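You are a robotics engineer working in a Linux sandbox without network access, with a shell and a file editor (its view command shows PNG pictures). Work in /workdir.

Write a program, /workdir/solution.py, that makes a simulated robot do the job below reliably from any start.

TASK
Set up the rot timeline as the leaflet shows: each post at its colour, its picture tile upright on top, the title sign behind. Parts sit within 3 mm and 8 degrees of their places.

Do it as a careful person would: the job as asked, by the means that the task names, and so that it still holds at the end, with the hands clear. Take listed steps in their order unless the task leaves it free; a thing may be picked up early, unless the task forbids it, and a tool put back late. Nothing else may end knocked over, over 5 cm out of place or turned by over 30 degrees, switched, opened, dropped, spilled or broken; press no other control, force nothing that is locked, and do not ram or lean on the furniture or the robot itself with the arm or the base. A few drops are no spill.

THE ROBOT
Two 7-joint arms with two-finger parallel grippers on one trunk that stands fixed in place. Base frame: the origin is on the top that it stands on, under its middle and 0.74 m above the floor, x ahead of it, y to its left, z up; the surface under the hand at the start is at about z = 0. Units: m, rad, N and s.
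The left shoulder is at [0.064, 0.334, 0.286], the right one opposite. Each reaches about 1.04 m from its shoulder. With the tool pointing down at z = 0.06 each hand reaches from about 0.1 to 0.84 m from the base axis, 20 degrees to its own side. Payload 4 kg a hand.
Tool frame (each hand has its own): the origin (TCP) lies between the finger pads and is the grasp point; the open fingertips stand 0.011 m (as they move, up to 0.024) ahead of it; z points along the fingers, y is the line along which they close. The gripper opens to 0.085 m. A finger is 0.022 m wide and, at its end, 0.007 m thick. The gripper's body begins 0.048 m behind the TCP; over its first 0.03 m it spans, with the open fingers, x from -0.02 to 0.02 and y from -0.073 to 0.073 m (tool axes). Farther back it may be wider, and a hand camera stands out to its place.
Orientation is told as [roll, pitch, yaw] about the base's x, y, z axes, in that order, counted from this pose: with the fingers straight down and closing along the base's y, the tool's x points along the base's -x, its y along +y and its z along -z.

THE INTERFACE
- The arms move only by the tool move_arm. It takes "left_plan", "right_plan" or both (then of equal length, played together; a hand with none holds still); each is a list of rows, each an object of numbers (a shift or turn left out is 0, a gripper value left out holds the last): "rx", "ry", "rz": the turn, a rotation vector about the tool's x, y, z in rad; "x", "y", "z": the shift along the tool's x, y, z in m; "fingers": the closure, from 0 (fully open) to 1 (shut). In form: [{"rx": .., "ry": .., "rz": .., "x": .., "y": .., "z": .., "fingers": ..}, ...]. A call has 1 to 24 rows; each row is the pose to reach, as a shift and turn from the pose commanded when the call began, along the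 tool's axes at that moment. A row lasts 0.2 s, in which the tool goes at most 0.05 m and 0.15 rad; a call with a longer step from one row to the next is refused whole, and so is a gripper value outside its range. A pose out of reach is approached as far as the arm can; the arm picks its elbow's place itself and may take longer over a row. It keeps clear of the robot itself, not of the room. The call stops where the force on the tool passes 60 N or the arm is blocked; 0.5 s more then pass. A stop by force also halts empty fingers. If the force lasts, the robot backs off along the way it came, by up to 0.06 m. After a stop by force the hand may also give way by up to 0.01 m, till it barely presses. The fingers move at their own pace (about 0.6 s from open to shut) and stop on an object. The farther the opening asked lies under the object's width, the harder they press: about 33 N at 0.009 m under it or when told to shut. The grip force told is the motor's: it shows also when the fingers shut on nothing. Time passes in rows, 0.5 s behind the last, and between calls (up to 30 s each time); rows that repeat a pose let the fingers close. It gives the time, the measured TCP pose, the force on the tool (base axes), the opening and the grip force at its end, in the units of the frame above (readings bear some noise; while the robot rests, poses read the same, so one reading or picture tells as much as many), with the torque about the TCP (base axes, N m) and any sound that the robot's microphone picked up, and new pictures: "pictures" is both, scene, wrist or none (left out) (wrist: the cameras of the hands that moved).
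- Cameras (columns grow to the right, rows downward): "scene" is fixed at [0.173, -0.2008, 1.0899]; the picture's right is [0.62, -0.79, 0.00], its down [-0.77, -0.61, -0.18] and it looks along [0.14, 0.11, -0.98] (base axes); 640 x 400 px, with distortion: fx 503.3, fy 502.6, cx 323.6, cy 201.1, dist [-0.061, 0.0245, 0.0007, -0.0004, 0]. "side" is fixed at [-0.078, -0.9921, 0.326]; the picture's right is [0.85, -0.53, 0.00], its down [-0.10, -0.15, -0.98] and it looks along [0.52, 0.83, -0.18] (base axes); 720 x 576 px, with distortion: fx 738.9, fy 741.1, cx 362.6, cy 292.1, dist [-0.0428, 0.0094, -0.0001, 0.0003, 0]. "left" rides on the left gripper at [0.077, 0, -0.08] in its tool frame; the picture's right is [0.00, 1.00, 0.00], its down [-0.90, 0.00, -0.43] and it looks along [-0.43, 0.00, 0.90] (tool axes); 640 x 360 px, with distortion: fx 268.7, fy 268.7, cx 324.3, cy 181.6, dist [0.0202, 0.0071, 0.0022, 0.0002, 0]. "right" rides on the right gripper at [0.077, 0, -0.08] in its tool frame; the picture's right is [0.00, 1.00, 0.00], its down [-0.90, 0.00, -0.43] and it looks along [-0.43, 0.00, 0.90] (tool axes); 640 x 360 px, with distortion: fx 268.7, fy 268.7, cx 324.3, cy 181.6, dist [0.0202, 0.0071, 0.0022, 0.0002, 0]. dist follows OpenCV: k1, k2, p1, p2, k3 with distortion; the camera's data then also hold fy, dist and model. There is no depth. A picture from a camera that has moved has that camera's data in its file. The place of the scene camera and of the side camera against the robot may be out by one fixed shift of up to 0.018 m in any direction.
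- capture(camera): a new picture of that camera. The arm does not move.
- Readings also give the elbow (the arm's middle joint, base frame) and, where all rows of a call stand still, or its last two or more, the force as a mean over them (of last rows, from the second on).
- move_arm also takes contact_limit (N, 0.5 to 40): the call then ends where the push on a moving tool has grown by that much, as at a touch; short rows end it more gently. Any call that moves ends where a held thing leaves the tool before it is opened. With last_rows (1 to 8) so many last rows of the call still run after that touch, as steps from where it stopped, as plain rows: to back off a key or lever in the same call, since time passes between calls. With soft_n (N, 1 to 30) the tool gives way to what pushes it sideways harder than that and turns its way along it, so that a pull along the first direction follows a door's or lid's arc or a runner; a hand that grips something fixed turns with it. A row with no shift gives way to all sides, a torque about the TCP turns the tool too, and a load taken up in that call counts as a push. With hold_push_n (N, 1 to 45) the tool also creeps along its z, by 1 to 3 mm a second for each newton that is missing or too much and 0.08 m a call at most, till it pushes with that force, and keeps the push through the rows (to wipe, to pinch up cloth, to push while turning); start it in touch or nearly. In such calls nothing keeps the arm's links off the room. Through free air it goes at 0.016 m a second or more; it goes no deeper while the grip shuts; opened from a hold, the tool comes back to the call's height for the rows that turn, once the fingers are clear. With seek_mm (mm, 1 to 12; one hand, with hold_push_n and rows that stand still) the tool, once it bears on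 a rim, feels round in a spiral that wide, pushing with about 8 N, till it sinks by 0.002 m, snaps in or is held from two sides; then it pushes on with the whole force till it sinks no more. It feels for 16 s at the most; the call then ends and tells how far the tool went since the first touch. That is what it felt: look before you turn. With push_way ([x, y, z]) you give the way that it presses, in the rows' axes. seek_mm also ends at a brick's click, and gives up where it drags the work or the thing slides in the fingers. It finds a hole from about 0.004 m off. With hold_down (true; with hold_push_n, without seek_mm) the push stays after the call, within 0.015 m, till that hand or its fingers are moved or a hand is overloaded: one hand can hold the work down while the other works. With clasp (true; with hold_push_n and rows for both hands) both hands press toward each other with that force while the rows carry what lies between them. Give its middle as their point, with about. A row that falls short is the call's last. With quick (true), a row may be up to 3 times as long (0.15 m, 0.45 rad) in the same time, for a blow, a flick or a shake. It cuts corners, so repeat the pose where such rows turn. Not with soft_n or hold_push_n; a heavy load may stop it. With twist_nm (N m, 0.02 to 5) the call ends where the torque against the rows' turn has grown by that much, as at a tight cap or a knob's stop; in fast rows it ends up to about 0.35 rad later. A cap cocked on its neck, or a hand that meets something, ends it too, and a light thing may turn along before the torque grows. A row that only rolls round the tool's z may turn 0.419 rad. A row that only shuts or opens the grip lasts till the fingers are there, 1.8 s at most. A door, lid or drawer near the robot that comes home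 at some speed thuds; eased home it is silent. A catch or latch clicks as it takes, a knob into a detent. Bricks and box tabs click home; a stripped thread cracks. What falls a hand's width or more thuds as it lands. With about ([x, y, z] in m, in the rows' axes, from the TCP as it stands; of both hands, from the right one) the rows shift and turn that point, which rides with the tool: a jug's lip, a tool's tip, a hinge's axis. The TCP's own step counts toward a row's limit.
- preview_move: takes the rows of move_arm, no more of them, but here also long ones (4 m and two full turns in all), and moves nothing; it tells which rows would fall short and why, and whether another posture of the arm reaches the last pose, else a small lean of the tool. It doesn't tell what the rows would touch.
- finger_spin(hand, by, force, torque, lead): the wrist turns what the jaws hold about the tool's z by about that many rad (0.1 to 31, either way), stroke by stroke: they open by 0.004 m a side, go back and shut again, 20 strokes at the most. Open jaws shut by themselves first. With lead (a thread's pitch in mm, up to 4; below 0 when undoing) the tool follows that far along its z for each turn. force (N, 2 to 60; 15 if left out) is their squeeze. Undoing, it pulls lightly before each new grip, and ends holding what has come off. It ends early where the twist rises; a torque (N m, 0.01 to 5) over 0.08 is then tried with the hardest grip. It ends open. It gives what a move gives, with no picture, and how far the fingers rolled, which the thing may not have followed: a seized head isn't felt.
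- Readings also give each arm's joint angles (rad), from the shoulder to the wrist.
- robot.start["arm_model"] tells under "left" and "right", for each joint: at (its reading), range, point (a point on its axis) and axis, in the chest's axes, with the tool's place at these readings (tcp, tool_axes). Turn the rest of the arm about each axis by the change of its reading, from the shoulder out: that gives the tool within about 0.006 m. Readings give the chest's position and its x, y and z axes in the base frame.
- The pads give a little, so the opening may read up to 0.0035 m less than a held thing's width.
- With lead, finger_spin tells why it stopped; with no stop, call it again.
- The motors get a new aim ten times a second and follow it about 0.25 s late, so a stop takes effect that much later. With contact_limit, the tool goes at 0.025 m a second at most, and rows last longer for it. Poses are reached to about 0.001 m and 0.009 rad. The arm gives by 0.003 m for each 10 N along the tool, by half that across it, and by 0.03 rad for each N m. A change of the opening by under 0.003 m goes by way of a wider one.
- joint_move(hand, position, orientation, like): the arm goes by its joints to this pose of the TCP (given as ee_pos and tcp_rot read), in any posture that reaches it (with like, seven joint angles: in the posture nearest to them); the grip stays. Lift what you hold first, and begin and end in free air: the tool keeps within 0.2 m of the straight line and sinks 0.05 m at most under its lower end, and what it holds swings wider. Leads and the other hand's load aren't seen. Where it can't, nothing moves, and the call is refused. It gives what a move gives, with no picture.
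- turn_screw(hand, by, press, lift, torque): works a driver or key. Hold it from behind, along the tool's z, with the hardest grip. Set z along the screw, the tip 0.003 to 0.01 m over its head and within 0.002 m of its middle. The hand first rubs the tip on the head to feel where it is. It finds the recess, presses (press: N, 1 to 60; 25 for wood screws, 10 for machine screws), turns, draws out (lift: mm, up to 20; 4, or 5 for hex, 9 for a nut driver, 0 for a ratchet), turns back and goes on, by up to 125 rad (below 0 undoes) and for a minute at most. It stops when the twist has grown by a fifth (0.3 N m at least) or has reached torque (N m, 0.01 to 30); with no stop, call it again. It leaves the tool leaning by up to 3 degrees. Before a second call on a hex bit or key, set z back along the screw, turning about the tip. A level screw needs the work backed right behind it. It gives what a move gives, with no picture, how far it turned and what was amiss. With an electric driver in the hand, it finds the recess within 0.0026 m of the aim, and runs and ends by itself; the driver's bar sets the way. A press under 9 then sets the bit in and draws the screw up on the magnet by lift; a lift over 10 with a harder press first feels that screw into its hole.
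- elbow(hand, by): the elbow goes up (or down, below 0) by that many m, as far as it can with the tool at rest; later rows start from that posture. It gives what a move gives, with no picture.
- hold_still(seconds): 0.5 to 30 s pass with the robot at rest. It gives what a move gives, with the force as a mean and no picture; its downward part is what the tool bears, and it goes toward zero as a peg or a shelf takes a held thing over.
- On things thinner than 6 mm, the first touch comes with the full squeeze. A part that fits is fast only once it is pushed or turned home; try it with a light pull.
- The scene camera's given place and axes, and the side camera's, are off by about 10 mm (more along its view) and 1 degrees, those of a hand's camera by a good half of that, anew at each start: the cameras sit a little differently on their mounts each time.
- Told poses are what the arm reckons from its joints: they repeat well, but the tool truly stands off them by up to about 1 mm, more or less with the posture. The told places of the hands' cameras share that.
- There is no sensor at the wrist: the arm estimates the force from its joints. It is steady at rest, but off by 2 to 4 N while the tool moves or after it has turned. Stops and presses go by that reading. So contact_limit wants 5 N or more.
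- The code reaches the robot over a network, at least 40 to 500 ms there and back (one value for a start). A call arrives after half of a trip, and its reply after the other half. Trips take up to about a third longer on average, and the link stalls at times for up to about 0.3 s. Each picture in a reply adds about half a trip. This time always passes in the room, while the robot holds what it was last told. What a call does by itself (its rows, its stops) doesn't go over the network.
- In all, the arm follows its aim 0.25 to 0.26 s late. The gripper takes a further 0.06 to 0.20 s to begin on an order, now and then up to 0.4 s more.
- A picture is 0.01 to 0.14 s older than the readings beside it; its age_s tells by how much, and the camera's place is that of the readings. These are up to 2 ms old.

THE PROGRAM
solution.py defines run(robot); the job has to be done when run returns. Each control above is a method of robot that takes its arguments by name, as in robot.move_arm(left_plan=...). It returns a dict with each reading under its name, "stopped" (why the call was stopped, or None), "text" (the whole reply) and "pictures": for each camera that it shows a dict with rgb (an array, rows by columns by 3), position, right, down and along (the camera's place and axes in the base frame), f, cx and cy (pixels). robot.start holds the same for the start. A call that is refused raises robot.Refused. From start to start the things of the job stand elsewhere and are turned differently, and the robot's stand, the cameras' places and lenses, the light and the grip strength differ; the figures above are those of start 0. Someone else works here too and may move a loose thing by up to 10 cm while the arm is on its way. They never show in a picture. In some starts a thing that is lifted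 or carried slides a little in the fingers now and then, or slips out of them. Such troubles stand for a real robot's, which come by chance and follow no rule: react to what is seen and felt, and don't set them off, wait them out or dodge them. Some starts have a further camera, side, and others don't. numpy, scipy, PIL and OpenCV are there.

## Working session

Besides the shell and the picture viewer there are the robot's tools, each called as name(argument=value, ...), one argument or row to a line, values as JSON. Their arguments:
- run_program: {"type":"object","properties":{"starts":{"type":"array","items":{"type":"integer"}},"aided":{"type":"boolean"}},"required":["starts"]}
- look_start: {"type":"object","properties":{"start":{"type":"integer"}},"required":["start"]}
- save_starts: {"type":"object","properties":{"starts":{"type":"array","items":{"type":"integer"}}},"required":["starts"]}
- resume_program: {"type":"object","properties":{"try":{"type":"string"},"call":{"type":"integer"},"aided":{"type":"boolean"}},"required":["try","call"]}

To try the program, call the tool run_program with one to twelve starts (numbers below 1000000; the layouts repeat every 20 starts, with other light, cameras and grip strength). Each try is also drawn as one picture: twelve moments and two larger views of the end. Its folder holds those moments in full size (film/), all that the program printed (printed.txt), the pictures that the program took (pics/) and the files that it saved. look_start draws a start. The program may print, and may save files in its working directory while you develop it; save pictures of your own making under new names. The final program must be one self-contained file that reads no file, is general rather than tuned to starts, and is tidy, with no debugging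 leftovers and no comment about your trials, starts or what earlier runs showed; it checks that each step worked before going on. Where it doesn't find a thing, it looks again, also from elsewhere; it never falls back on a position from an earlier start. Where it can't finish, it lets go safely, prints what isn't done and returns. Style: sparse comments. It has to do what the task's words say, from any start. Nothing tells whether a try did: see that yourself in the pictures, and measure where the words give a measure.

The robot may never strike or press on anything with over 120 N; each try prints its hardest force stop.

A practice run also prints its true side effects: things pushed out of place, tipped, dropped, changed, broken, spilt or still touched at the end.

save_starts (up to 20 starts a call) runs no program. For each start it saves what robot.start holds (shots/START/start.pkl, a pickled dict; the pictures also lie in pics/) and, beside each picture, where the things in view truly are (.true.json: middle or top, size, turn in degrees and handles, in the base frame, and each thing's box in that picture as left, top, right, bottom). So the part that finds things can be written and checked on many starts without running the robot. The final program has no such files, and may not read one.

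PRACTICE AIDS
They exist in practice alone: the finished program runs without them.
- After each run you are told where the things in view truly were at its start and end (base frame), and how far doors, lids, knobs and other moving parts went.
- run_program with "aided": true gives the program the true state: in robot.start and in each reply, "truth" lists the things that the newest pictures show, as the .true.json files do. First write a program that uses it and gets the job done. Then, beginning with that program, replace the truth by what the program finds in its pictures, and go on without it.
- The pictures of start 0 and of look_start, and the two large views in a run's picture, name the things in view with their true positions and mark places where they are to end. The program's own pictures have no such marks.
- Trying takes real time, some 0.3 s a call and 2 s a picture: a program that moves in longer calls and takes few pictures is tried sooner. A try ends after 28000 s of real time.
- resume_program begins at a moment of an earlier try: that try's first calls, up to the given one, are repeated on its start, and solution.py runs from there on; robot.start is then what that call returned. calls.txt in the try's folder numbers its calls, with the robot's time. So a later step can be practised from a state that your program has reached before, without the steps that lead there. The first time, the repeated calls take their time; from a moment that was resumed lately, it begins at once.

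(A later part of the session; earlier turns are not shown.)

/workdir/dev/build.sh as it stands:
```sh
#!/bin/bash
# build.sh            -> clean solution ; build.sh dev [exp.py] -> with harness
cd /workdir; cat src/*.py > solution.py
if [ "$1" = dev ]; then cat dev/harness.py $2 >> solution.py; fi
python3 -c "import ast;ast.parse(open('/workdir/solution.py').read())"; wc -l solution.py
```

run_program(
  starts=[200,201,202,204,205,207,210,211,213,216,217,219],
  aided=false,
)

```text
start 200: the program ran to its end; ended at 763 s after 472 calls; force stops 0; side effects: none; picture: runs/020_start200/film.png
truly, at the start (base frame, m): green post middle [0.335, 0.185, 0.035], turned -90.0 degrees; apple core tile middle [0.415, -0.405, 0.034], turned -90.0 degrees; yellow post middle [0.335, 0.125, 0.042], turned -90.0 degrees; carton tile middle [0.335, -0.345, 0.034], turned -90.0 degrees; orange post middle [0.335, 0.245, 0.049], turned -90.0 degrees; shirt tile middle [0.415, -0.465, 0.034], turned -90.0 degrees; red post middle [0.415, 0.125, 0.056], turned -90.0 degrees; tin can tile middle [0.335, -0.405, 0.034], turned -90.0 degrees; purple post middle [0.415, 0.245, 0.063], turned -90.0 degrees; bottle tile middle [0.415, -0.345, 0.034], turned -90.0 degrees; blue post middle [0.415, 0.185, 0.07], turned -90.0 degrees; cracked cup tile middle [0.335, -0.465, 0.034], turned -90.0 degrees; title sign middle [0.487, -0.405, 0.08], turned -90.0 degrees; timeline leaflet middle [0.637, -0.107, 0.133], turned -90.0 degrees; red napkin middle [0.334, -0.65, 0.012], its own corners [[0.366, -0.676, 0.001], [0.322, -0.724, 0.021], [0.282, -0.686, 0.012], [0.41, -0.569, 0.001]], 33% lying open; timeline board middle [0.36, -0.11, 0.014], turned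 -90.0 degrees
truly, at the end (base frame, m): green post middle [0.29, 0.03, 0.04], turned -90.0 degrees; apple core tile middle [0.29, 0.031, 0.074], turned -90.0 degrees; yellow post middle [0.29, -0.026, 0.047], turned -90.0 degrees; carton tile middle [0.29, -0.025, 0.088], turned -90.0 degrees; orange post middle [0.29, -0.082, 0.054], turned -90.0 degrees; shirt tile middle [0.29, -0.081, 0.102], turned -90.0 degrees; red post middle [0.29, -0.137, 0.061], turned -90.0 degrees; tin can tile middle [0.29, -0.137, 0.116], turned -90.0 degrees; purple post middle [0.291, -0.194, 0.068], turned -90.0 degrees; bottle tile middle [0.29, -0.194, 0.13], turned -90.0 degrees; blue post middle [0.291, -0.249, 0.075], turned -90.0 degrees; cracked cup tile middle [0.289, -0.249, 0.144], turned -90.0 degrees; title sign middle [0.323, -0.005, 0.084], turned -90.0 degrees; orange t-shirt middle [0.304, 0.457, 0.03], its own corners (two of the hem, then the upper outer ends) [[0.336, 0.468, 0.009], [0.31, 0.475, 0.001], [0.246, 0.543, 0.001], [0.331, 0.357, 0.002]], the middle of its top edge [0.26, 0.44, 0.002], 22% lying open; red napkin middle [0.334, -0.65, 0.012], its own corners [[0.366, -0.676, 0.001], [0.322, -0.724, 0.021], [0.282, -0.686, 0.012], [0.41, -0.569, 0.001]], 33% lying open
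the timeline is set up

start 201: the program ran to its end; ended at 912 s after 636 calls; force stops 0; side effects: none; picture: runs/020_start201/film.png
truly, at the start (base frame, m): green post middle [0.285, 0.285, 0.035], turned -90.0 degrees; apple core tile middle [0.365, -0.305, 0.034], turned -90.0 degrees; yellow post middle [0.285, 0.225, 0.042], turned -90.0 degrees; carton tile middle [0.285, -0.245, 0.034], turned -90.0 degrees; orange post middle [0.285, 0.345, 0.049], turned -90.0 degrees; shirt tile middle [0.365, -0.365, 0.034], turned -90.0 degrees; red post middle [0.365, 0.225, 0.056], turned -90.0 degrees; tin can tile middle [0.285, -0.305, 0.034], turned -90.0 degrees; purple post middle [0.365, 0.345, 0.063], turned -90.0 degrees; bottle tile middle [0.365, -0.245, 0.034], turned -90.0 degrees; blue post middle [0.365, 0.285, 0.07], turned -90.0 degrees; cracked cup tile middle [0.285, -0.365, 0.034], turned -90.0 degrees; title sign middle [0.437, -0.305, 0.08], turned -90.0 degrees; timeline leaflet middle [0.582, 0.001, 0.133], turned -90.0 degrees; timeline board middle [0.31, -0.01, 0.014], turned -90.0 degrees; timeline base middle [0.24, -0.01, 0.019], turned -90.0 degrees
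truly, at the end (base frame, m): green post middle [0.24, 0.13, 0.04], turned -90.0 degrees; apple core tile middle [0.241, 0.131, 0.074], turned -90.0 degrees; yellow post middle [0.24, 0.075, 0.047], turned -90.0 degrees; carton tile middle [0.24, 0.075, 0.088], turned -90.0 degrees; orange post middle [0.24, 0.019, 0.054], turned -90.0 degrees; shirt tile middle [0.24, 0.019, 0.102], turned -90.0 degrees; red post middle [0.24, -0.038, 0.061], turned -90.0 degrees; tin can tile middle [0.241, -0.037, 0.116], turned -90.0 degrees; purple post middle [0.24, -0.093, 0.068], turned -90.0 degrees; bottle tile middle [0.24, -0.094, 0.13], turned -90.0 degrees; blue post middle [0.24, -0.15, 0.075], turned -90.0 degrees; cracked cup tile middle [0.24, -0.149, 0.144], turned -90.0 degrees; title sign middle [0.274, 0.095, 0.084], turned -90.0 degrees; orange t-shirt middle [0.254, 0.557, 0.03], its own corners (two of the hem, then the upper outer ends) [[0.286, 0.568, 0.009], [0.26, 0.575, 0.001], [0.196, 0.643, 0.001], [0.281, 0.457, 0.002]], the middle of its top edge [0.21, 0.54, 0.002], 22% lying open; red napkin middle [0.284, -0.55, 0.012], its own corners [[0.316, -0.576, 0.001], [0.272, -0.624, 0.021], [0.232, -0.586, 0.012], [0.36, -0.469, 0.001]], 33% lying open
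the green tile has to wait for more room
the timeline is set up

start 202: the program ran to its end; ended at 4721 s after 2628 calls; force stops 0; side effects: none; picture: runs/020_start202/film.png
truly, at the start (base frame, m): green post middle [0.335, 0.385, 0.035], turned -90.0 degrees; apple core tile middle [0.415, -0.205, 0.034], turned -90.0 degrees; yellow post middle [0.335, 0.325, 0.042], turned -90.0 degrees; carton tile middle [0.335, -0.145, 0.034], turned -90.0 degrees; orange post middle [0.335, 0.445, 0.049], turned -90.0 degrees; shirt tile middle [0.415, -0.265, 0.034], turned -90.0 degrees; red post middle [0.415, 0.325, 0.056], turned -90.0 degrees; tin can tile middle [0.335, -0.205, 0.034], turned -90.0 degrees; purple post middle [0.415, 0.445, 0.063], turned -90.0 degrees; bottle tile middle [0.415, -0.145, 0.034], turned -90.0 degrees; blue post middle [0.415, 0.385, 0.07], turned -90.0 degrees; cracked cup tile middle [0.335, -0.265, 0.034], turned -90.0 degrees; title sign middle [0.487, -0.205, 0.08], turned -90.0 degrees; timeline leaflet middle [0.625, 0.09, 0.133], turned -90.0 degrees; timeline board middle [0.36, 0.09, 0.014], turned -90.0 degrees; timeline base middle [0.29, 0.09, 0.019], turned -90.0 degrees
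truly, at the end (base frame, m): green post middle [0.29, 0.231, 0.04], turned -90.0 degrees; apple core tile middle [0.29, 0.231, 0.074], turned -90.0 degrees; yellow post middle [0.29, 0.175, 0.047], turned -90.0 degrees; carton tile middle [0.29, 0.175, 0.088], turned -90.0 degrees; orange post middle [0.29, 0.118, 0.054], turned -90.0 degrees; shirt tile middle [0.29, 0.119, 0.102], turned -90.0 degrees; red post middle [0.29, 0.062, 0.061], turned -90.0 degrees; tin can tile middle [0.29, 0.062, 0.116], turned -89.0 degrees; purple post middle [0.29, 0.007, 0.068], turned -90.0 degrees; bottle tile middle [0.29, 0.007, 0.13], turned -90.0 degrees; blue post middle [0.291, -0.05, 0.075], turned -90.0 degrees; cracked cup tile middle [0.291, -0.05, 0.144], turned -90.0 degrees; title sign middle [0.412, 0.086, 0.01], turned -1.0 degrees; orange t-shirt middle [0.304, 0.657, 0.03], its own corners (two of the hem, then the upper outer ends) [[0.336, 0.668, 0.009], [0.31, 0.675, 0.001], [0.245, 0.743, 0.001], [0.331, 0.557, 0.002]], the middle of its top edge [0.26, 0.64, 0.002], 22% lying open; red napkin middle [0.334, -0.45, 0.012], its own corners [[0.366, -0.476, 0.001], [0.322, -0.524, 0.021], [0.282, -0.486, 0.012], [0.41, -0.369, 0.001]], 33% lying open
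the right arm falls short
the title sign has to wait for more room
the title sign is not to be found
not done: title sign

start 204: the program ran to its end; ended at 1027 s after 613 calls; force stops 0; side effects: none; picture: runs/020_start204/film.png
truly, at the start (base frame, m): green post middle [0.335, 0.285, 0.035], turned -90.0 degrees; apple core tile middle [0.415, -0.305, 0.034], turned -90.0 degrees; yellow post middle [0.335, 0.225, 0.042], turned -90.0 degrees; carton tile middle [0.335, -0.245, 0.034], turned -90.0 degrees; orange post middle [0.335, 0.345, 0.049], turned -90.0 degrees; shirt tile middle [0.415, -0.365, 0.034], turned -90.0 degrees; red post middle [0.415, 0.225, 0.056], turned -90.0 degrees; tin can tile middle [0.335, -0.305, 0.034], turned -90.0 degrees; purple post middle [0.415, 0.345, 0.063], turned -90.0 degrees; bottle tile middle [0.415, -0.245, 0.034], turned -90.0 degrees; blue post middle [0.415, 0.285, 0.07], turned -90.0 degrees; cracked cup tile middle [0.335, -0.365, 0.034], turned -90.0 degrees; title sign middle [0.487, -0.305, 0.08], turned -90.0 degrees; timeline board middle [0.36, -0.01, 0.014], turned -90.0 degrees; timeline leaflet middle [0.629, -0.051, 0.133], turned -90.0 degrees; timeline base middle [0.29, -0.01, 0.019], turned -90.0 degrees
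truly, at the end (base frame, m): green post middle [0.291, 0.13, 0.04], turned -90.0 degrees; apple core tile middle [0.291, 0.13, 0.074], turned -90.0 degrees; yellow post middle [0.29, 0.074, 0.047], turned -90.0 degrees; carton tile middle [0.29, 0.074, 0.088], turned -89.0 degrees; orange post middle [0.29, 0.018, 0.054], turned -90.0 degrees; shirt tile middle [0.29, 0.018, 0.102], turned -90.0 degrees; red post middle [0.29, -0.038, 0.061], turned -90.0 degrees; tin can tile middle [0.29, -0.038, 0.116], turned -90.0 degrees; purple post middle [0.291, -0.094, 0.068], turned -90.0 degrees; bottle tile middle [0.29, -0.094, 0.13], turned -89.0 degrees; blue post middle [0.29, -0.15, 0.075], turned 90.0 degrees; cracked cup tile middle [0.29, -0.15, 0.144], turned -90.0 degrees; title sign middle [0.325, 0.095, 0.084], turned -90.0 degrees; orange t-shirt middle [0.304, 0.557, 0.03], its own corners (two of the hem, then the upper outer ends) [[0.336, 0.568, 0.009], [0.31, 0.575, 0.001], [0.246, 0.643, 0.001], [0.331, 0.457, 0.002]], the middle of its top edge [0.26, 0.54, 0.002], 22% lying open; red napkin middle [0.334, -0.55, 0.012], its own corners [[0.366, -0.576, 0.001], [0.322, -0.624, 0.021], [0.282, -0.586, 0.012], [0.41, -0.469, 0.001]], 33% lying open
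the blue post slipped out
the green tile slipped out
the timeline is set up

start 205: the program ran to its end; ended at 596 s after 449 calls; force stops 0; side effects: none; picture: runs/020_start205/film.png
truly, at the start (base frame, m): green post middle [0.285, 0.235, 0.035], turned -90.0 degrees; apple core tile middle [0.365, -0.355, 0.034], turned -90.0 degrees; yellow post middle [0.285, 0.175, 0.042], turned -90.0 degrees; carton tile middle [0.285, -0.295, 0.034], turned -90.0 degrees; orange post middle [0.285, 0.295, 0.049], turned -90.0 degrees; shirt tile middle [0.365, -0.415, 0.034], turned -90.0 degrees; red post middle [0.365, 0.175, 0.056], turned -90.0 degrees; tin can tile middle [0.285, -0.355, 0.034], turned -90.0 degrees; purple post middle [0.365, 0.295, 0.063], turned -90.0 degrees; bottle tile middle [0.365, -0.295, 0.034], turned -90.0 degrees; blue post middle [0.365, 0.235, 0.07], turned -90.0 degrees; cracked cup tile middle [0.285, -0.415, 0.034], turned -90.0 degrees; title sign middle [0.437, -0.355, 0.08], turned -90.0 degrees; timeline leaflet middle [0.582, -0.122, 0.133], turned -88.0 degrees; timeline board middle [0.31, -0.06, 0.014], turned -90.0 degrees; timeline base middle [0.24, -0.06, 0.019], turned -90.0 degrees
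truly, at the end (base frame, m): green post middle [0.24, 0.08, 0.04], turned -89.0 degrees; apple core tile middle [0.24, 0.081, 0.074], turned -89.0 degrees; yellow post middle [0.24, 0.024, 0.047], turned -90.0 degrees; carton tile middle [0.241, 0.025, 0.088], turned -90.0 degrees; orange post middle [0.24, -0.032, 0.054], turned -90.0 degrees; shirt tile middle [0.24, -0.032, 0.102], turned -90.0 degrees; red post middle [0.24, -0.088, 0.061], turned -90.0 degrees; tin can tile middle [0.241, -0.087, 0.116], turned -90.0 degrees; purple post middle [0.24, -0.144, 0.068], turned -89.0 degrees; bottle tile middle [0.24, -0.143, 0.13], turned -89.0 degrees; blue post middle [0.241, -0.2, 0.075], turned -90.0 degrees; cracked cup tile middle [0.241, -0.2, 0.144], turned -89.0 degrees; title sign middle [0.273, 0.045, 0.084], turned -90.0 degrees; orange t-shirt middle [0.254, 0.507, 0.03], its own corners (two of the hem, then the upper outer ends) [[0.286, 0.518, 0.009], [0.26, 0.525, 0.001], [0.196, 0.593, 0.001], [0.281, 0.407, 0.002]], the middle of its top edge [0.21, 0.49, 0.002], 22% lying open; red napkin middle [0.284, -0.6, 0.012], its own corners [[0.316, -0.626, 0.001], [0.272, -0.674, 0.021], [0.232, -0.636, 0.012], [0.36, -0.519, 0.001]], 33% lying open
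the timeline is set up

start 207: the program ran to its end; ended at 739 s after 536 calls; force stops 0; side effects: none; picture: runs/020_start207/film.png
truly, at the start (base frame, m): green post middle [0.335, 0.235, 0.035], turned -90.0 degrees; apple core tile middle [0.415, -0.355, 0.034], turned -90.0 degrees; yellow post middle [0.335, 0.175, 0.042], turned -90.0 degrees; carton tile middle [0.335, -0.295, 0.034], turned -90.0 degrees; orange post middle [0.335, 0.295, 0.049], turned -90.0 degrees; shirt tile middle [0.415, -0.415, 0.034], turned -90.0 degrees; red post middle [0.415, 0.175, 0.056], turned -90.0 degrees; tin can tile middle [0.335, -0.355, 0.034], turned -90.0 degrees; purple post middle [0.415, 0.295, 0.063], turned -90.0 degrees; bottle tile middle [0.415, -0.295, 0.034], turned -90.0 degrees; blue post middle [0.415, 0.235, 0.07], turned -90.0 degrees; cracked cup tile middle [0.335, -0.415, 0.034], turned -90.0 degrees; title sign middle [0.487, -0.355, 0.08], turned -90.0 degrees; timeline base middle [0.29, -0.06, 0.019], turned -90.0 degrees; timeline board middle [0.36, -0.06, 0.014], turned -90.0 degrees; timeline leaflet middle [0.632, -0.056, 0.133], turned -90.0 degrees
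truly, at the end (base frame, m): green post middle [0.29, 0.08, 0.04], turned -90.0 degrees; apple core tile middle [0.29, 0.081, 0.074], turned -90.0 degrees; yellow post middle [0.29, 0.024, 0.047], turned -90.0 degrees; carton tile middle [0.29, 0.023, 0.088], turned -91.0 degrees; orange post middle [0.29, -0.032, 0.054], turned -90.0 degrees; shirt tile middle [0.29, -0.032, 0.102], turned -90.0 degrees; red post middle [0.29, -0.088, 0.061], turned -90.0 degrees; tin can tile middle [0.29, -0.087, 0.116], turned -90.0 degrees; purple post middle [0.29, -0.144, 0.068], turned -90.0 degrees; bottle tile middle [0.291, -0.144, 0.13], turned -90.0 degrees; blue post middle [0.29, -0.2, 0.075], turned -90.0 degrees; cracked cup tile middle [0.29, -0.199, 0.144], turned -90.0 degrees; title sign middle [0.323, 0.045, 0.084], turned -90.0 degrees; orange t-shirt middle [0.304, 0.507, 0.03], its own corners (two of the hem, then the upper outer ends) [[0.336, 0.518, 0.009], [0.31, 0.525, 0.001], [0.246, 0.593, 0.001], [0.331, 0.407, 0.002]], the middle of its top edge [0.26, 0.49, 0.002], 22% lying open; red napkin middle [0.334, -0.6, 0.012], its own corners [[0.366, -0.626, 0.001], [0.322, -0.674, 0.021], [0.282, -0.636, 0.012], [0.41, -0.519, 0.001]], 33% lying open
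the timeline is set up

start 210: the program ran to its end; ended at 708 s after 484 calls; force stops 0; side effects: none; picture: runs/020_start210/film.png
truly, at the start (base frame, m): green post middle [0.335, 0.335, 0.035], turned -90.0 degrees; apple core tile middle [0.415, -0.255, 0.034], turned -90.0 degrees; yellow post middle [0.335, 0.275, 0.042], turned -90.0 degrees; carton tile middle [0.335, -0.195, 0.034], turned -90.0 degrees; orange post middle [0.335, 0.395, 0.049], turned -90.0 degrees; shirt tile middle [0.415, -0.315, 0.034], turned -90.0 degrees; red post middle [0.415, 0.275, 0.056], turned -90.0 degrees; tin can tile middle [0.335, -0.255, 0.034], turned -90.0 degrees; purple post middle [0.415, 0.395, 0.063], turned -90.0 degrees; bottle tile middle [0.415, -0.195, 0.034], turned -90.0 degrees; blue post middle [0.415, 0.335, 0.07], turned -90.0 degrees; cracked cup tile middle [0.335, -0.315, 0.034], turned -90.0 degrees; title sign middle [0.487, -0.255, 0.08], turned -90.0 degrees; timeline leaflet middle [0.635, 0.013, 0.133], turned -91.0 degrees; timeline board middle [0.36, 0.04, 0.014], turned -90.0 degrees; timeline base middle [0.29, 0.04, 0.019], turned -90.0 degrees
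truly, at the end (base frame, m): green post middle [0.29, 0.181, 0.04], turned -90.0 degrees; apple core tile middle [0.29, 0.181, 0.074], turned -90.0 degrees; yellow post middle [0.291, 0.124, 0.047], turned -90.0 degrees; carton tile middle [0.29, 0.124, 0.088], turned -90.0 degrees; orange post middle [0.291, 0.068, 0.054], turned -90.0 degrees; shirt tile middle [0.29, 0.069, 0.102], turned -90.0 degrees; red post middle [0.29, 0.012, 0.061], turned -90.0 degrees; tin can tile middle [0.29, 0.013, 0.116], turned -90.0 degrees; purple post middle [0.29, -0.043, 0.068], turned -90.0 degrees; bottle tile middle [0.291, -0.043, 0.13], turned -90.0 degrees; blue post middle [0.29, -0.099, 0.075], turned -90.0 degrees; cracked cup tile middle [0.29, -0.099, 0.144], turned -90.0 degrees; title sign middle [0.324, 0.145, 0.084], turned -90.0 degrees; orange t-shirt middle [0.304, 0.607, 0.03], its own corners (two of the hem, then the upper outer ends) [[0.336, 0.618, 0.009], [0.31, 0.625, 0.001], [0.245, 0.693, 0.001], [0.331, 0.507, 0.002]], the middle of its top edge [0.26, 0.59, 0.002], 22% lying open; red napkin middle [0.334, -0.5, 0.012], its own corners [[0.366, -0.526, 0.001], [0.322, -0.574, 0.021], [0.282, -0.536, 0.012], [0.41, -0.419, 0.001]], 33% lying open
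the timeline is set up

start 211: the program ran to its end; ended at 657 s after 460 calls; force stops 0; side effects: none; picture: runs/020_start211/film.png
truly, at the start (base frame, m): green post middle [0.285, 0.185, 0.035], turned -90.0 degrees; apple core tile middle [0.365, -0.405, 0.034], turned -90.0 degrees; yellow post middle [0.285, 0.125, 0.042], turned -90.0 degrees; carton tile middle [0.285, -0.345, 0.034], turned -90.0 degrees; orange post middle [0.285, 0.245, 0.049], turned -90.0 degrees; shirt tile middle [0.365, -0.465, 0.034], turned -90.0 degrees; red post middle [0.365, 0.125, 0.056], turned -90.0 degrees; tin can tile middle [0.285, -0.405, 0.034], turned -90.0 degrees; purple post middle [0.365, 0.245, 0.063], turned -90.0 degrees; bottle tile middle [0.365, -0.345, 0.034], turned -90.0 degrees; blue post middle [0.365, 0.185, 0.07], turned -90.0 degrees; cracked cup tile middle [0.285, -0.465, 0.034], turned -90.0 degrees; title sign middle [0.437, -0.405, 0.08], turned -90.0 degrees; timeline leaflet middle [0.575, -0.099, 0.133], turned -89.0 degrees; red napkin middle [0.284, -0.65, 0.012], its own corners [[0.316, -0.676, 0.001], [0.272, -0.724, 0.021], [0.232, -0.686, 0.012], [0.36, -0.569, 0.001]], 33% lying open; timeline board middle [0.31, -0.11, 0.014], turned -90.0 degrees
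truly, at the end (base frame, m): green post middle [0.24, 0.03, 0.04], turned -90.0 degrees; apple core tile middle [0.24, 0.029, 0.074], turned -90.0 degrees; yellow post middle [0.241, -0.026, 0.047], turned -90.0 degrees; carton tile middle [0.241, -0.025, 0.088], turned -90.0 degrees; orange post middle [0.24, -0.082, 0.054], turned -90.0 degrees; shirt tile middle [0.241, -0.082, 0.102], turned -90.0 degrees; red post middle [0.24, -0.138, 0.061], turned -90.0 degrees; tin can tile middle [0.24, -0.138, 0.116], turned -90.0 degrees; purple post middle [0.24, -0.194, 0.068], turned -90.0 degrees; bottle tile middle [0.24, -0.193, 0.13], turned -90.0 degrees; blue post middle [0.24, -0.25, 0.075], turned -90.0 degrees; cracked cup tile middle [0.241, -0.249, 0.144], turned -90.0 degrees; title sign middle [0.275, -0.005, 0.084], turned -90.0 degrees; red napkin middle [0.284, -0.65, 0.012], its own corners [[0.316, -0.676, 0.001], [0.272, -0.724, 0.021], [0.232, -0.686, 0.012], [0.36, -0.569, 0.001]], 33% lying open; orange t-shirt middle [0.254, 0.457, 0.03], its own corners (two of the hem, then the upper outer ends) [[0.286, 0.468, 0.009], [0.26, 0.475, 0.001], [0.196, 0.543, 0.001], [0.281, 0.357, 0.002]], the middle of its top edge [0.21, 0.44, 0.002], 22% lying open
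the timeline is set up

start 213: the program ran to its end; ended at 771 s after 451 calls; force stops 0; side effects: none; picture: runs/020_start213/film.png
truly, at the start (base frame, m): green post middle [0.285, 0.285, 0.035], turned -90.0 degrees; apple core tile middle [0.365, -0.305, 0.034], turned -90.0 degrees; yellow post middle [0.285, 0.225, 0.042], turned -90.0 degrees; carton tile middle [0.285, -0.245, 0.034], turned -90.0 degrees; orange post middle [0.285, 0.345, 0.049], turned -90.0 degrees; shirt tile middle [0.365, -0.365, 0.034], turned -90.0 degrees; red post middle [0.365, 0.225, 0.056], turned -90.0 degrees; tin can tile middle [0.285, -0.305, 0.034], turned -90.0 degrees; purple post middle [0.365, 0.345, 0.063], turned -90.0 degrees; bottle tile middle [0.365, -0.245, 0.034], turned -90.0 degrees; blue post middle [0.365, 0.285, 0.07], turned -90.0 degrees; cracked cup tile middle [0.285, -0.365, 0.034], turned -90.0 degrees; title sign middle [0.437, -0.305, 0.08], turned -90.0 degrees; timeline leaflet middle [0.578, 0.02, 0.133], turned -89.0 degrees; red napkin middle [0.284, -0.55, 0.012], its own corners [[0.316, -0.576, 0.001], [0.272, -0.624, 0.021], [0.232, -0.586, 0.012], [0.36, -0.469, 0.001]], 33% lying open; timeline board middle [0.31, -0.01, 0.014], turned -90.0 degrees
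truly, at the end (base frame, m): green post middle [0.241, 0.131, 0.04], turned -90.0 degrees; apple core tile middle [0.24, 0.131, 0.074], turned -90.0 degrees; yellow post middle [0.24, 0.075, 0.047], turned -90.0 degrees; carton tile middle [0.241, 0.075, 0.088], turned -90.0 degrees; orange post middle [0.24, 0.019, 0.054], turned -90.0 degrees; shirt tile middle [0.24, 0.019, 0.102], turned -90.0 degrees; red post middle [0.24, -0.038, 0.061], turned -90.0 degrees; tin can tile middle [0.24, -0.038, 0.116], turned -90.0 degrees; purple post middle [0.241, -0.093, 0.068], turned -90.0 degrees; bottle tile middle [0.24, -0.093, 0.13], turned -90.0 degrees; blue post middle [0.24, -0.15, 0.075], turned -90.0 degrees; cracked cup tile middle [0.24, -0.149, 0.144], turned -90.0 degrees; title sign middle [0.274, 0.095, 0.084], turned -90.0 degrees; orange t-shirt middle [0.254, 0.557, 0.03], its own corners (two of the hem, then the upper outer ends) [[0.286, 0.568, 0.009], [0.26, 0.575, 0.001], [0.196, 0.643, 0.001], [0.281, 0.457, 0.002]], the middle of its top edge [0.21, 0.54, 0.002], 22% lying open; red napkin middle [0.284, -0.55, 0.012], its own corners [[0.316, -0.576, 0.001], [0.272, -0.624, 0.021], [0.232, -0.586, 0.012], [0.36, -0.469, 0.001]], 33% lying open
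the timeline is set up

start 216: the program ran to its end; ended at 631 s after 485 calls; force stops 0; side effects: none; picture: runs/020_start216/film.png
truly, at the start (base frame, m): green post middle [0.285, 0.285, 0.035], turned -90.0 degrees; apple core tile middle [0.365, -0.305, 0.034], turned -90.0 degrees; yellow post middle [0.285, 0.225, 0.042], turned -90.0 degrees; carton tile middle [0.285, -0.245, 0.034], turned -90.0 degrees; orange post middle [0.285, 0.345, 0.049], turned -90.0 degrees; shirt tile middle [0.365, -0.365, 0.034], turned -90.0 degrees; red post middle [0.365, 0.225, 0.056], turned -90.0 degrees; tin can tile middle [0.285, -0.305, 0.034], turned -90.0 degrees; purple post middle [0.365, 0.345, 0.063], turned -90.0 degrees; bottle tile middle [0.365, -0.245, 0.034], turned -90.0 degrees; blue post middle [0.365, 0.285, 0.07], turned -90.0 degrees; cracked cup tile middle [0.285, -0.365, 0.034], turned -90.0 degrees; title sign middle [0.437, -0.305, 0.08], turned -90.0 degrees; timeline leaflet middle [0.585, 0.004, 0.133], turned -91.0 degrees; red napkin middle [0.284, -0.55, 0.012], its own corners [[0.316, -0.576, 0.001], [0.272, -0.624, 0.021], [0.232, -0.586, 0.012], [0.36, -0.469, 0.001]], 33% lying open; timeline board middle [0.31, -0.01, 0.014], turned -90.0 degrees
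truly, at the end (base frame, m): green post middle [0.24, 0.13, 0.04], turned -90.0 degrees; apple core tile middle [0.24, 0.13, 0.074], turned -90.0 degrees; yellow post middle [0.24, 0.074, 0.047], turned -90.0 degrees; carton tile middle [0.24, 0.074, 0.088], turned -90.0 degrees; orange post middle [0.24, 0.018, 0.054], turned -90.0 degrees; shirt tile middle [0.239, 0.019, 0.102], turned -90.0 degrees; red post middle [0.24, -0.038, 0.061], turned -90.0 degrees; tin can tile middle [0.241, -0.038, 0.116], turned -90.0 degrees; purple post middle [0.24, -0.094, 0.068], turned -90.0 degrees; bottle tile middle [0.241, -0.094, 0.13], turned -90.0 degrees; blue post middle [0.24, -0.15, 0.075], turned -90.0 degrees; cracked cup tile middle [0.24, -0.149, 0.144], turned -90.0 degrees; title sign middle [0.271, 0.095, 0.084], turned -90.0 degrees; orange t-shirt middle [0.254, 0.557, 0.03], its own corners (two of the hem, then the upper outer ends) [[0.286, 0.568, 0.009], [0.26, 0.575, 0.001], [0.196, 0.643, 0.001], [0.281, 0.457, 0.002]], the middle of its top edge [0.21, 0.54, 0.002], 22% lying open; red napkin middle [0.284, -0.55, 0.012], its own corners [[0.316, -0.576, 0.001], [0.272, -0.624, 0.021], [0.232, -0.586, 0.012], [0.36, -0.469, 0.001]], 33% lying open
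the timeline is set up

start 217: the program ran to its end; ended at 599 s after 455 calls; force stops 0; side effects: none; picture: runs/020_start217/film.png
truly, at the start (base frame, m): green post middle [0.335, 0.235, 0.035], turned -90.0 degrees; apple core tile middle [0.415, -0.355, 0.034], turned -90.0 degrees; yellow post middle [0.335, 0.175, 0.042], turned -90.0 degrees; carton tile middle [0.335, -0.295, 0.034], turned -90.0 degrees; orange post middle [0.335, 0.295, 0.049], turned -90.0 degrees; shirt tile middle [0.415, -0.415, 0.034], turned -90.0 degrees; red post middle [0.415, 0.175, 0.056], turned -90.0 degrees; tin can tile middle [0.335, -0.355, 0.034], turned -90.0 degrees; purple post middle [0.415, 0.295, 0.063], turned -90.0 degrees; bottle tile middle [0.415, -0.295, 0.034], turned -90.0 degrees; blue post middle [0.415, 0.235, 0.07], turned -90.0 degrees; cracked cup tile middle [0.335, -0.415, 0.034], turned -90.0 degrees; title sign middle [0.487, -0.355, 0.08], turned -90.0 degrees; timeline leaflet middle [0.625, -0.06, 0.133], turned -90.0 degrees; timeline board middle [0.36, -0.06, 0.014], turned -90.0 degrees; red napkin middle [0.334, -0.6, 0.012], its own corners [[0.366, -0.626, 0.001], [0.322, -0.674, 0.021], [0.282, -0.636, 0.012], [0.41, -0.519, 0.001]], 33% lying open
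truly, at the end (base frame, m): green post middle [0.29, 0.08, 0.04], turned -89.0 degrees; apple core tile middle [0.29, 0.081, 0.074], turned -89.0 degrees; yellow post middle [0.29, 0.024, 0.047], turned -90.0 degrees; carton tile middle [0.29, 0.024, 0.088], turned -90.0 degrees; orange post middle [0.29, -0.032, 0.054], turned -90.0 degrees; shirt tile middle [0.29, -0.031, 0.102], turned -90.0 degrees; red post middle [0.29, -0.088, 0.061], turned -90.0 degrees; tin can tile middle [0.291, -0.088, 0.116], turned -90.0 degrees; purple post middle [0.29, -0.144, 0.068], turned -90.0 degrees; bottle tile middle [0.29, -0.144, 0.13], turned -90.0 degrees; blue post middle [0.29, -0.2, 0.075], turned -90.0 degrees; cracked cup tile middle [0.29, -0.199, 0.144], turned -90.0 degrees; title sign middle [0.322, 0.045, 0.084], turned -90.0 degrees; orange t-shirt middle [0.304, 0.507, 0.03], its own corners (two of the hem, then the upper outer ends) [[0.336, 0.518, 0.009], [0.31, 0.525, 0.001], [0.246, 0.593, 0.001], [0.331, 0.407, 0.002]], the middle of its top edge [0.26, 0.49, 0.002], 22% lying open; red napkin middle [0.334, -0.6, 0.012], its own corners [[0.366, -0.626, 0.001], [0.322, -0.674, 0.021], [0.282, -0.636, 0.012], [0.41, -0.519, 0.001]], 33% lying open
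the timeline is set up

start 219: the program ran to its end; ended at 762 s after 448 calls; force stops 0; side effects: none; picture: runs/020_start219/film.png
truly, at the start (base frame, m): green post middle [0.335, 0.235, 0.035], turned -90.0 degrees; apple core tile middle [0.415, -0.355, 0.034], turned -90.0 degrees; yellow post middle [0.335, 0.175, 0.042], turned -90.0 degrees; carton tile middle [0.335, -0.295, 0.034], turned -90.0 degrees; orange post middle [0.335, 0.295, 0.049], turned -90.0 degrees; shirt tile middle [0.415, -0.415, 0.034], turned -90.0 degrees; red post middle [0.415, 0.175, 0.056], turned -90.0 degrees; tin can tile middle [0.335, -0.355, 0.034], turned -90.0 degrees; purple post middle [0.415, 0.295, 0.063], turned -90.0 degrees; bottle tile middle [0.415, -0.295, 0.034], turned -90.0 degrees; blue post middle [0.415, 0.235, 0.07], turned -90.0 degrees; cracked cup tile middle [0.335, -0.415, 0.034], turned -90.0 degrees; title sign middle [0.487, -0.355, 0.08], turned -90.0 degrees; timeline leaflet middle [0.625, -0.06, 0.133], turned -90.0 degrees; timeline board middle [0.36, -0.06, 0.014], turned -90.0 degrees; timeline base middle [0.29, -0.06, 0.019], turned -90.0 degrees
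truly, at the end (base frame, m): green post middle [0.29, 0.08, 0.04], turned -91.0 degrees; apple core tile middle [0.29, 0.08, 0.074], turned -90.0 degrees; yellow post middle [0.29, 0.024, 0.047], turned -91.0 degrees; carton tile middle [0.29, 0.024, 0.088], turned -91.0 degrees; orange post middle [0.29, -0.032, 0.054], turned -90.0 degrees; shirt tile middle [0.29, -0.032, 0.102], turned -90.0 degrees; red post middle [0.29, -0.088, 0.061], turned -90.0 degrees; tin can tile middle [0.29, -0.088, 0.116], turned -90.0 degrees; purple post middle [0.29, -0.144, 0.068], turned -90.0 degrees; bottle tile middle [0.291, -0.144, 0.13], turned -90.0 degrees; blue post middle [0.29, -0.2, 0.075], turned -90.0 degrees; cracked cup tile middle [0.291, -0.199, 0.144], turned -90.0 degrees; title sign middle [0.321, 0.045, 0.084], turned -90.0 degrees; orange t-shirt middle [0.304, 0.507, 0.03], its own corners (two of the hem, then the upper outer ends) [[0.336, 0.518, 0.009], [0.31, 0.525, 0.001], [0.246, 0.593, 0.001], [0.331, 0.407, 0.002]], the middle of its top edge [0.26, 0.49, 0.002], 22% lying open; red napkin middle [0.334, -0.6, 0.012], its own corners [[0.366, -0.626, 0.001], [0.322, -0.674, 0.021], [0.282, -0.636, 0.012], [0.41, -0.519, 0.001]], 33% lying open
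the timeline is set up
```

View /workdir/runs/020_start202/film.png

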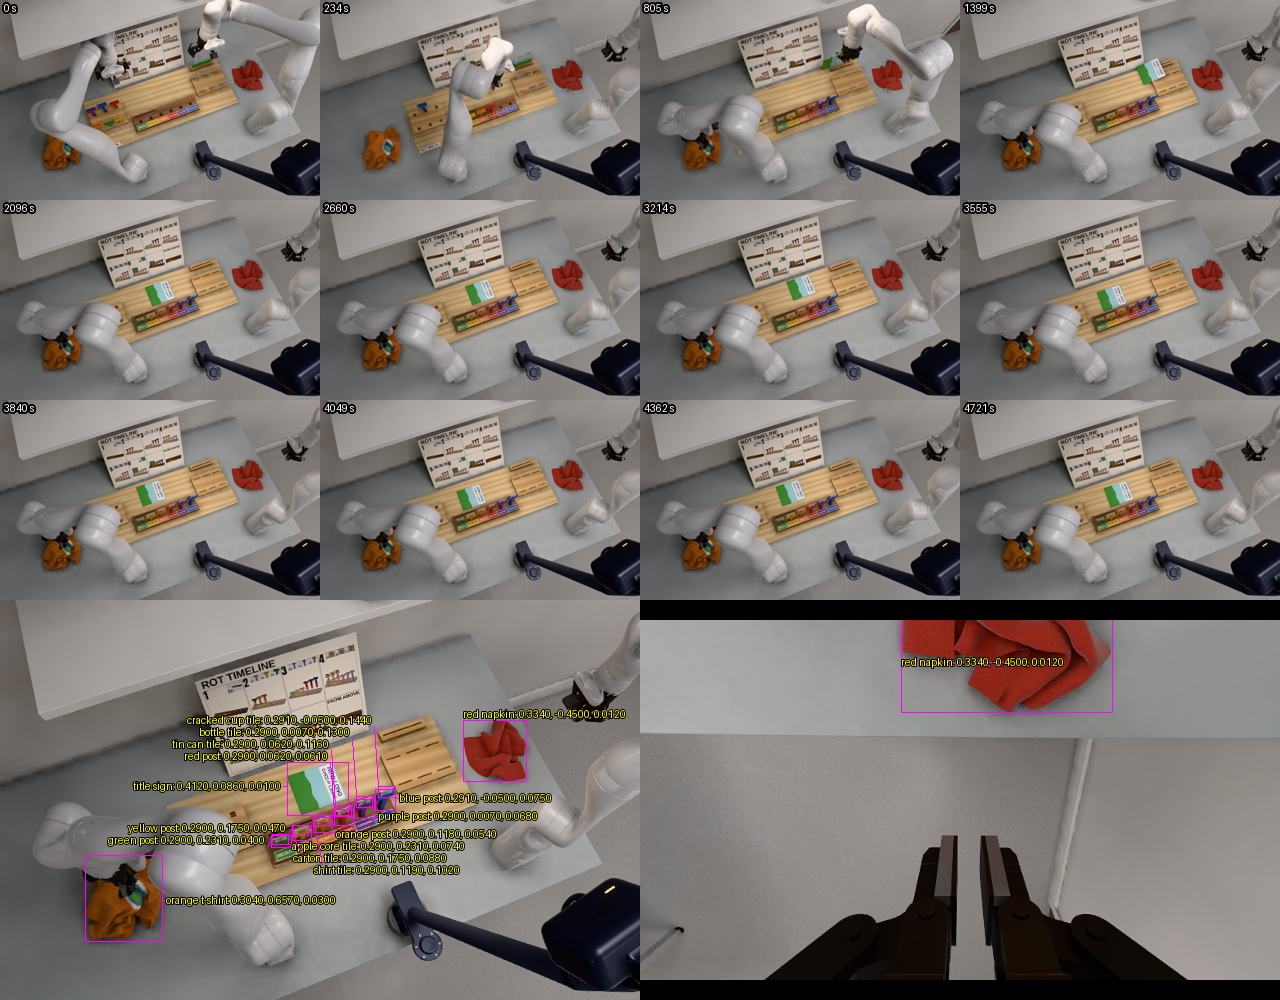

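```bash
cd /workdir; ls runs/020_start202; sed -n 395,520p runs/020_start202/calls.txt | cut -c1-150
```

```text
calls.txt
film
film.png
pics
printed.txt
solution.py
395 543.9 s move_arm
396 545.0 s move_arm
397 548.8 s move_arm
398 549.9 s move_arm
399 551.1 s move_arm
400 553.0 s move_arm
401 554.0 s move_arm
402 555.3 s move_arm
403 559.1 s move_arm
404 560.0 s move_arm
405 561.0 s move_arm
406 561.9 s move_arm
407 562.7 s move_arm
408 563.6 s move_arm
409 564.4 s move_arm
410 565.3 s move_arm
411 566.4 s move_arm
412 567.2 s move_arm
413 568.0 s move_arm
414 571.1 s move_arm
415 572.0 s move_arm
416 574.0 s move_arm
417 575.6 s move_arm
418 576.6 s move_arm
419 577.5 s move_arm
420 581.7 s move_arm
421 582.7 s move_arm
422 584.0 s move_arm
423 584.8 s move_arm
424 586.9 s move_arm
425 587.8 s move_arm
426 588.6 s move_arm
427 589.5 s move_arm
428 591.6 s move_arm
429 592.5 s move_arm
430 593.3 s move_arm
431 594.2 s move_arm
432 596.3 s move_arm
433 597.2 s move_arm
434 598.0 s move_arm
435 599.1 s move_arm
436 601.4 s move_arm
437 603.0 s move_arm
438 603.8 s move_arm
439 604.7 s move_arm
440 607.0 s move_arm
441 608.6 s move_arm
442 609.5 s move_arm
443 610.5 s move_arm
444 612.7 s move_arm
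445 613.6 s move_arm
446 614.5 s move_arm
447 615.3 s move_arm
448 617.6 s move_arm
449 618.5 s move_arm
450 619.3 s move_arm
451 620.4 s move_arm
452 622.7 s move_arm
453 623.6 s move_arm
454 624.4 s move_arm
455 625.5 s move_arm
456 627.9 s move_arm
457 630.8 s move_arm
458 632.5 s move_arm
459 634.2 s hold_still
460 635.3 s move_arm
461 636.7 s move_arm
462 637.6 s move_arm
463 638.9 s move_arm
464 639.0 s capture
465 640.6 s move_arm
466 640.7 s capture
467 642.5 s move_arm
468 642.7 s capture
469 644.4 s move_arm
470 644.5 s capture
471 648.5 s move_arm
472 650.2 s move_arm
473 650.3 s capture
474 651.8 s move_arm
475 652.7 s move_arm
476 656.3 s move_arm
477 656.4 s capture
478 659.5 s move_arm
479 659.6 s capture
480 663.8 s move_arm
481 663.9 s capture
482 666.2 s move_arm
483 666.4 s capture
484 669.4 s move_arm
485 672.7 s move_arm
486 672.8 s capture
487 675.3 s move_arm
488 675.5 s capture
489 678.8 s move_arm
490 679.0 s capture
491 681.4 s move_arm
492 681.6 s capture
493 686.7 s move_arm
494 689.9 s move_arm
495 690.1 s capture
496 693.1 s move_arm
497 693.3 s capture
498 697.4 s move_arm
499 697.6 s capture
500 700.1 s move_arm
501 700.2 s capture
502 707.6 s move_arm
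503 709.1 s move_arm
504 709.3 s capture
505 710.3 s move_arm
506 711.4 s move_arm
507 711.5 s capture
508 712.7 s move_arm
509 713.7 s move_arm
510 713.9 s capture
511 714.9 s move_arm
512 715.9 s move_arm
513 716.1 s capture
514 717.1 s move_arm
515 718.1 s move_arm
516 718.3 s capture
517 719.3 s move_arm
518 720.5 s move_arm
519 720.7 s capture
520 721.7 s move_arm
```

```bash
cd /workdir; sed -n 370,396p runs/020_start202/calls.txt | tr '\n' ';'; echo; ls runs/020_start202/pics | grep png | sed -n '55,75p' | tr '\n' ' '; cat > dev/exp_short.py <<'E'
_MAXCALLS=660
E
dev/build.sh dev dev/exp_short.py
```

```text
370 511.7 s move_arm;371 513.1 s move_arm;372 514.2 s move_arm;373 516.6 s move_arm;374 518.8 s move_arm;375 520.3 s move_arm;376 520.5 s capture;377 521.7 s move_arm;378 522.6 s move_arm;379 523.6 s move_arm;380 524.7 s move_arm;381 528.2 s move_arm;382 529.5 s move_arm;383 531.2 s hold_still;384 532.2 s move_arm;385 533.5 s move_arm;386 534.4 s move_arm;387 535.7 s move_arm;388 535.9 s capture;389 536.9 s move_arm;390 538.7 s move_arm;391 538.9 s capture;392 541.2 s move_arm;393 541.3 s capture;394 542.7 s move_arm;395 543.9 s move_arm;396 545.0 s move_arm;
1108_scene.png 110_left.png 1112_right.png 1114_right.png 1116_right.png 1118_right.png 1122_right.png 1124_right.png 1126_right.png 1128_right.png 1139_scene.png 1144_right.png 1146_right.png 1148_right.png 1150_right.png 1154_right.png 1156_right.png 1158_right.png 1160_right.png 1170_scene.png 1174_right.png 1420 solution.py
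```

run_program(
  starts=[202,201],
  aided=true,
)

```text
start 202: the program ran to its end; ended at 968 s after 661 calls; force stops 0; side effects: none; picture: runs/021_start202/film.png
truly, at the start (base frame, m): green post middle [0.335, 0.385, 0.035], turned -90.0 degrees; apple core tile middle [0.415, -0.205, 0.034], turned -90.0 degrees; yellow post middle [0.335, 0.325, 0.042], turned -90.0 degrees; carton tile middle [0.335, -0.145, 0.034], turned -90.0 degrees; orange post middle [0.335, 0.445, 0.049], turned -90.0 degrees; shirt tile middle [0.415, -0.265, 0.034], turned -90.0 degrees; red post middle [0.415, 0.325, 0.056], turned -90.0 degrees; tin can tile middle [0.335, -0.205, 0.034], turned -90.0 degrees; purple post middle [0.415, 0.445, 0.063], turned -90.0 degrees; bottle tile middle [0.415, -0.145, 0.034], turned -90.0 degrees; blue post middle [0.415, 0.385, 0.07], turned -90.0 degrees; cracked cup tile middle [0.335, -0.265, 0.034], turned -90.0 degrees; title sign middle [0.487, -0.205, 0.08], turned -90.0 degrees; timeline leaflet middle [0.625, 0.09, 0.133], turned -90.0 degrees; timeline board middle [0.36, 0.09, 0.014], turned -90.0 degrees; timeline base middle [0.29, 0.09, 0.019], turned -90.0 degrees
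truly, at the end (base frame, m): green post middle [0.29, 0.23, 0.04], turned -90.0 degrees; apple core tile middle [0.29, 0.231, 0.074], turned 90.0 degrees; yellow post middle [0.29, 0.175, 0.047], turned -90.0 degrees; carton tile middle [0.29, 0.174, 0.088], turned -90.0 degrees; orange post middle [0.29, 0.119, 0.054], turned -90.0 degrees; shirt tile middle [0.29, 0.119, 0.102], turned -90.0 degrees; red post middle [0.29, 0.062, 0.061], turned -90.0 degrees; tin can tile middle [0.29, 0.062, 0.116], turned -90.0 degrees; purple post middle [0.29, 0.006, 0.068], turned -90.0 degrees; bottle tile middle [0.29, 0.006, 0.13], turned -90.0 degrees; blue post middle [0.29, -0.05, 0.075], turned -90.0 degrees; cracked cup tile middle [0.29, -0.049, 0.144], turned -90.0 degrees; title sign middle [0.46, 0.09, 0.01], turned 91.0 degrees; orange t-shirt middle [0.304, 0.657, 0.03], its own corners (two of the hem, then the upper outer ends) [[0.336, 0.668, 0.009], [0.31, 0.675, 0.001], [0.245, 0.743, 0.001], [0.331, 0.557, 0.002]], the middle of its top edge [0.26, 0.64, 0.002], 22% lying open; timeline board middle [0.36, 0.09, 0.014], turned -90.0 degrees; timeline base middle [0.29, 0.09, 0.019], turned -90.0 degrees
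the green tile slipped out
the grip on the green tile is not right
the right arm falls short
the title sign has to wait for more room
side in
            ~~~~~~~~~~^^^^^^^^^^^^^^^^^^^^^^^^^^^^^^^^^^
  File "solution.py", line 832, in watch
    return arm.look()
           ~~~~~~~~^^
  File "solution.py", line 554, in look
    picture = self.robot.capture(camera=self.side)['pictures'][self.side]
              ~~~~~~~~~~~~~~~~~~^^^^^^^^^^^^^^^^^^
  File "solution.py", line 1355, in call
    if s.n>_MAXCALLS: raise SystemError('dev call limit')
                      ^^^^^^^^^^^^^^^^^^^^^^^^^^^^^^^^^^^
SystemError: dev call limit

cpu 54 calls 661 time 967.8

start 201: the program ran to its end; ended at 1013 s after 661 calls; force stops 0; side effects: none; picture: runs/021_start201/film.png
truly, at the start (base frame, m): green post middle [0.285, 0.285, 0.035], turned -90.0 degrees; apple core tile middle [0.365, -0.305, 0.034], turned -90.0 degrees; yellow post middle [0.285, 0.225, 0.042], turned -90.0 degrees; carton tile middle [0.285, -0.245, 0.034], turned -90.0 degrees; orange post middle [0.285, 0.345, 0.049], turned -90.0 degrees; shirt tile middle [0.365, -0.365, 0.034], turned -90.0 degrees; red post middle [0.365, 0.225, 0.056], turned -90.0 degrees; tin can tile middle [0.285, -0.305, 0.034], turned -90.0 degrees; purple post middle [0.365, 0.345, 0.063], turned -90.0 degrees; bottle tile middle [0.365, -0.245, 0.034], turned -90.0 degrees; blue post middle [0.365, 0.285, 0.07], turned -90.0 degrees; cracked cup tile middle [0.285, -0.365, 0.034], turned -90.0 degrees; title sign middle [0.437, -0.305, 0.08], turned -90.0 degrees; timeline leaflet middle [0.582, 0.001, 0.133], turned -90.0 degrees; timeline board middle [0.31, -0.01, 0.014], turned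 -90.0 degrees; timeline base middle [0.24, -0.01, 0.019], turned -90.0 degrees
truly, at the end (base frame, m): green post middle [0.239, 0.13, 0.04], turned -90.0 degrees; apple core tile middle [0.238, 0.131, 0.074], turned -90.0 degrees; yellow post middle [0.24, 0.074, 0.047], turned -90.0 degrees; carton tile middle [0.24, 0.075, 0.088], turned -90.0 degrees; orange post middle [0.239, 0.018, 0.054], turned -90.0 degrees; shirt tile middle [0.239, 0.019, 0.102], turned -90.0 degrees; red post middle [0.24, -0.038, 0.061], turned -90.0 degrees; tin can tile middle [0.24, -0.037, 0.116], turned -90.0 degrees; purple post middle [0.24, -0.094, 0.068], turned -90.0 degrees; bottle tile middle [0.241, -0.093, 0.13], turned -90.0 degrees; blue post middle [0.24, -0.15, 0.075], turned -90.0 degrees; cracked cup tile middle [0.24, -0.15, 0.144], turned -90.0 degrees; title sign middle [0.273, 0.096, 0.084], turned -90.0 degrees; timeline board middle [0.31, -0.01, 0.014], turned -90.0 degrees; red napkin middle [0.284, -0.55, 0.012], its own corners [[0.316, -0.576, 0.001], [0.272, -0.624, 0.021], [0.232, -0.586, 0.012], [0.36, -0.469, 0.001]], 33% lying open; timeline base middle [0.24, -0.01, 0.019], turned -90.0 degrees
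the green tile has to wait for more room
side in
            ~~~~~~~~~~^^^^^^^^^^^^^^^^^^^^^^^^^^^^^^^^^^
  File "solution.py", line 832, in watch
    return arm.look()
           ~~~~~~~~^^
  File "solution.py", line 554, in look
    picture = self.robot.capture(camera=self.side)['pictures'][self.side]
              ~~~~~~~~~~~~~~~~~~^^^^^^^^^^^^^^^^^^
  File "solution.py", line 1355, in call
    if s.n>_MAXCALLS: raise SystemError('dev call limit')
                      ^^^^^^^^^^^^^^^^^^^^^^^^^^^^^^^^^^^
SystemError: dev call limit

cpu 84 calls 661 time 1012.8
```

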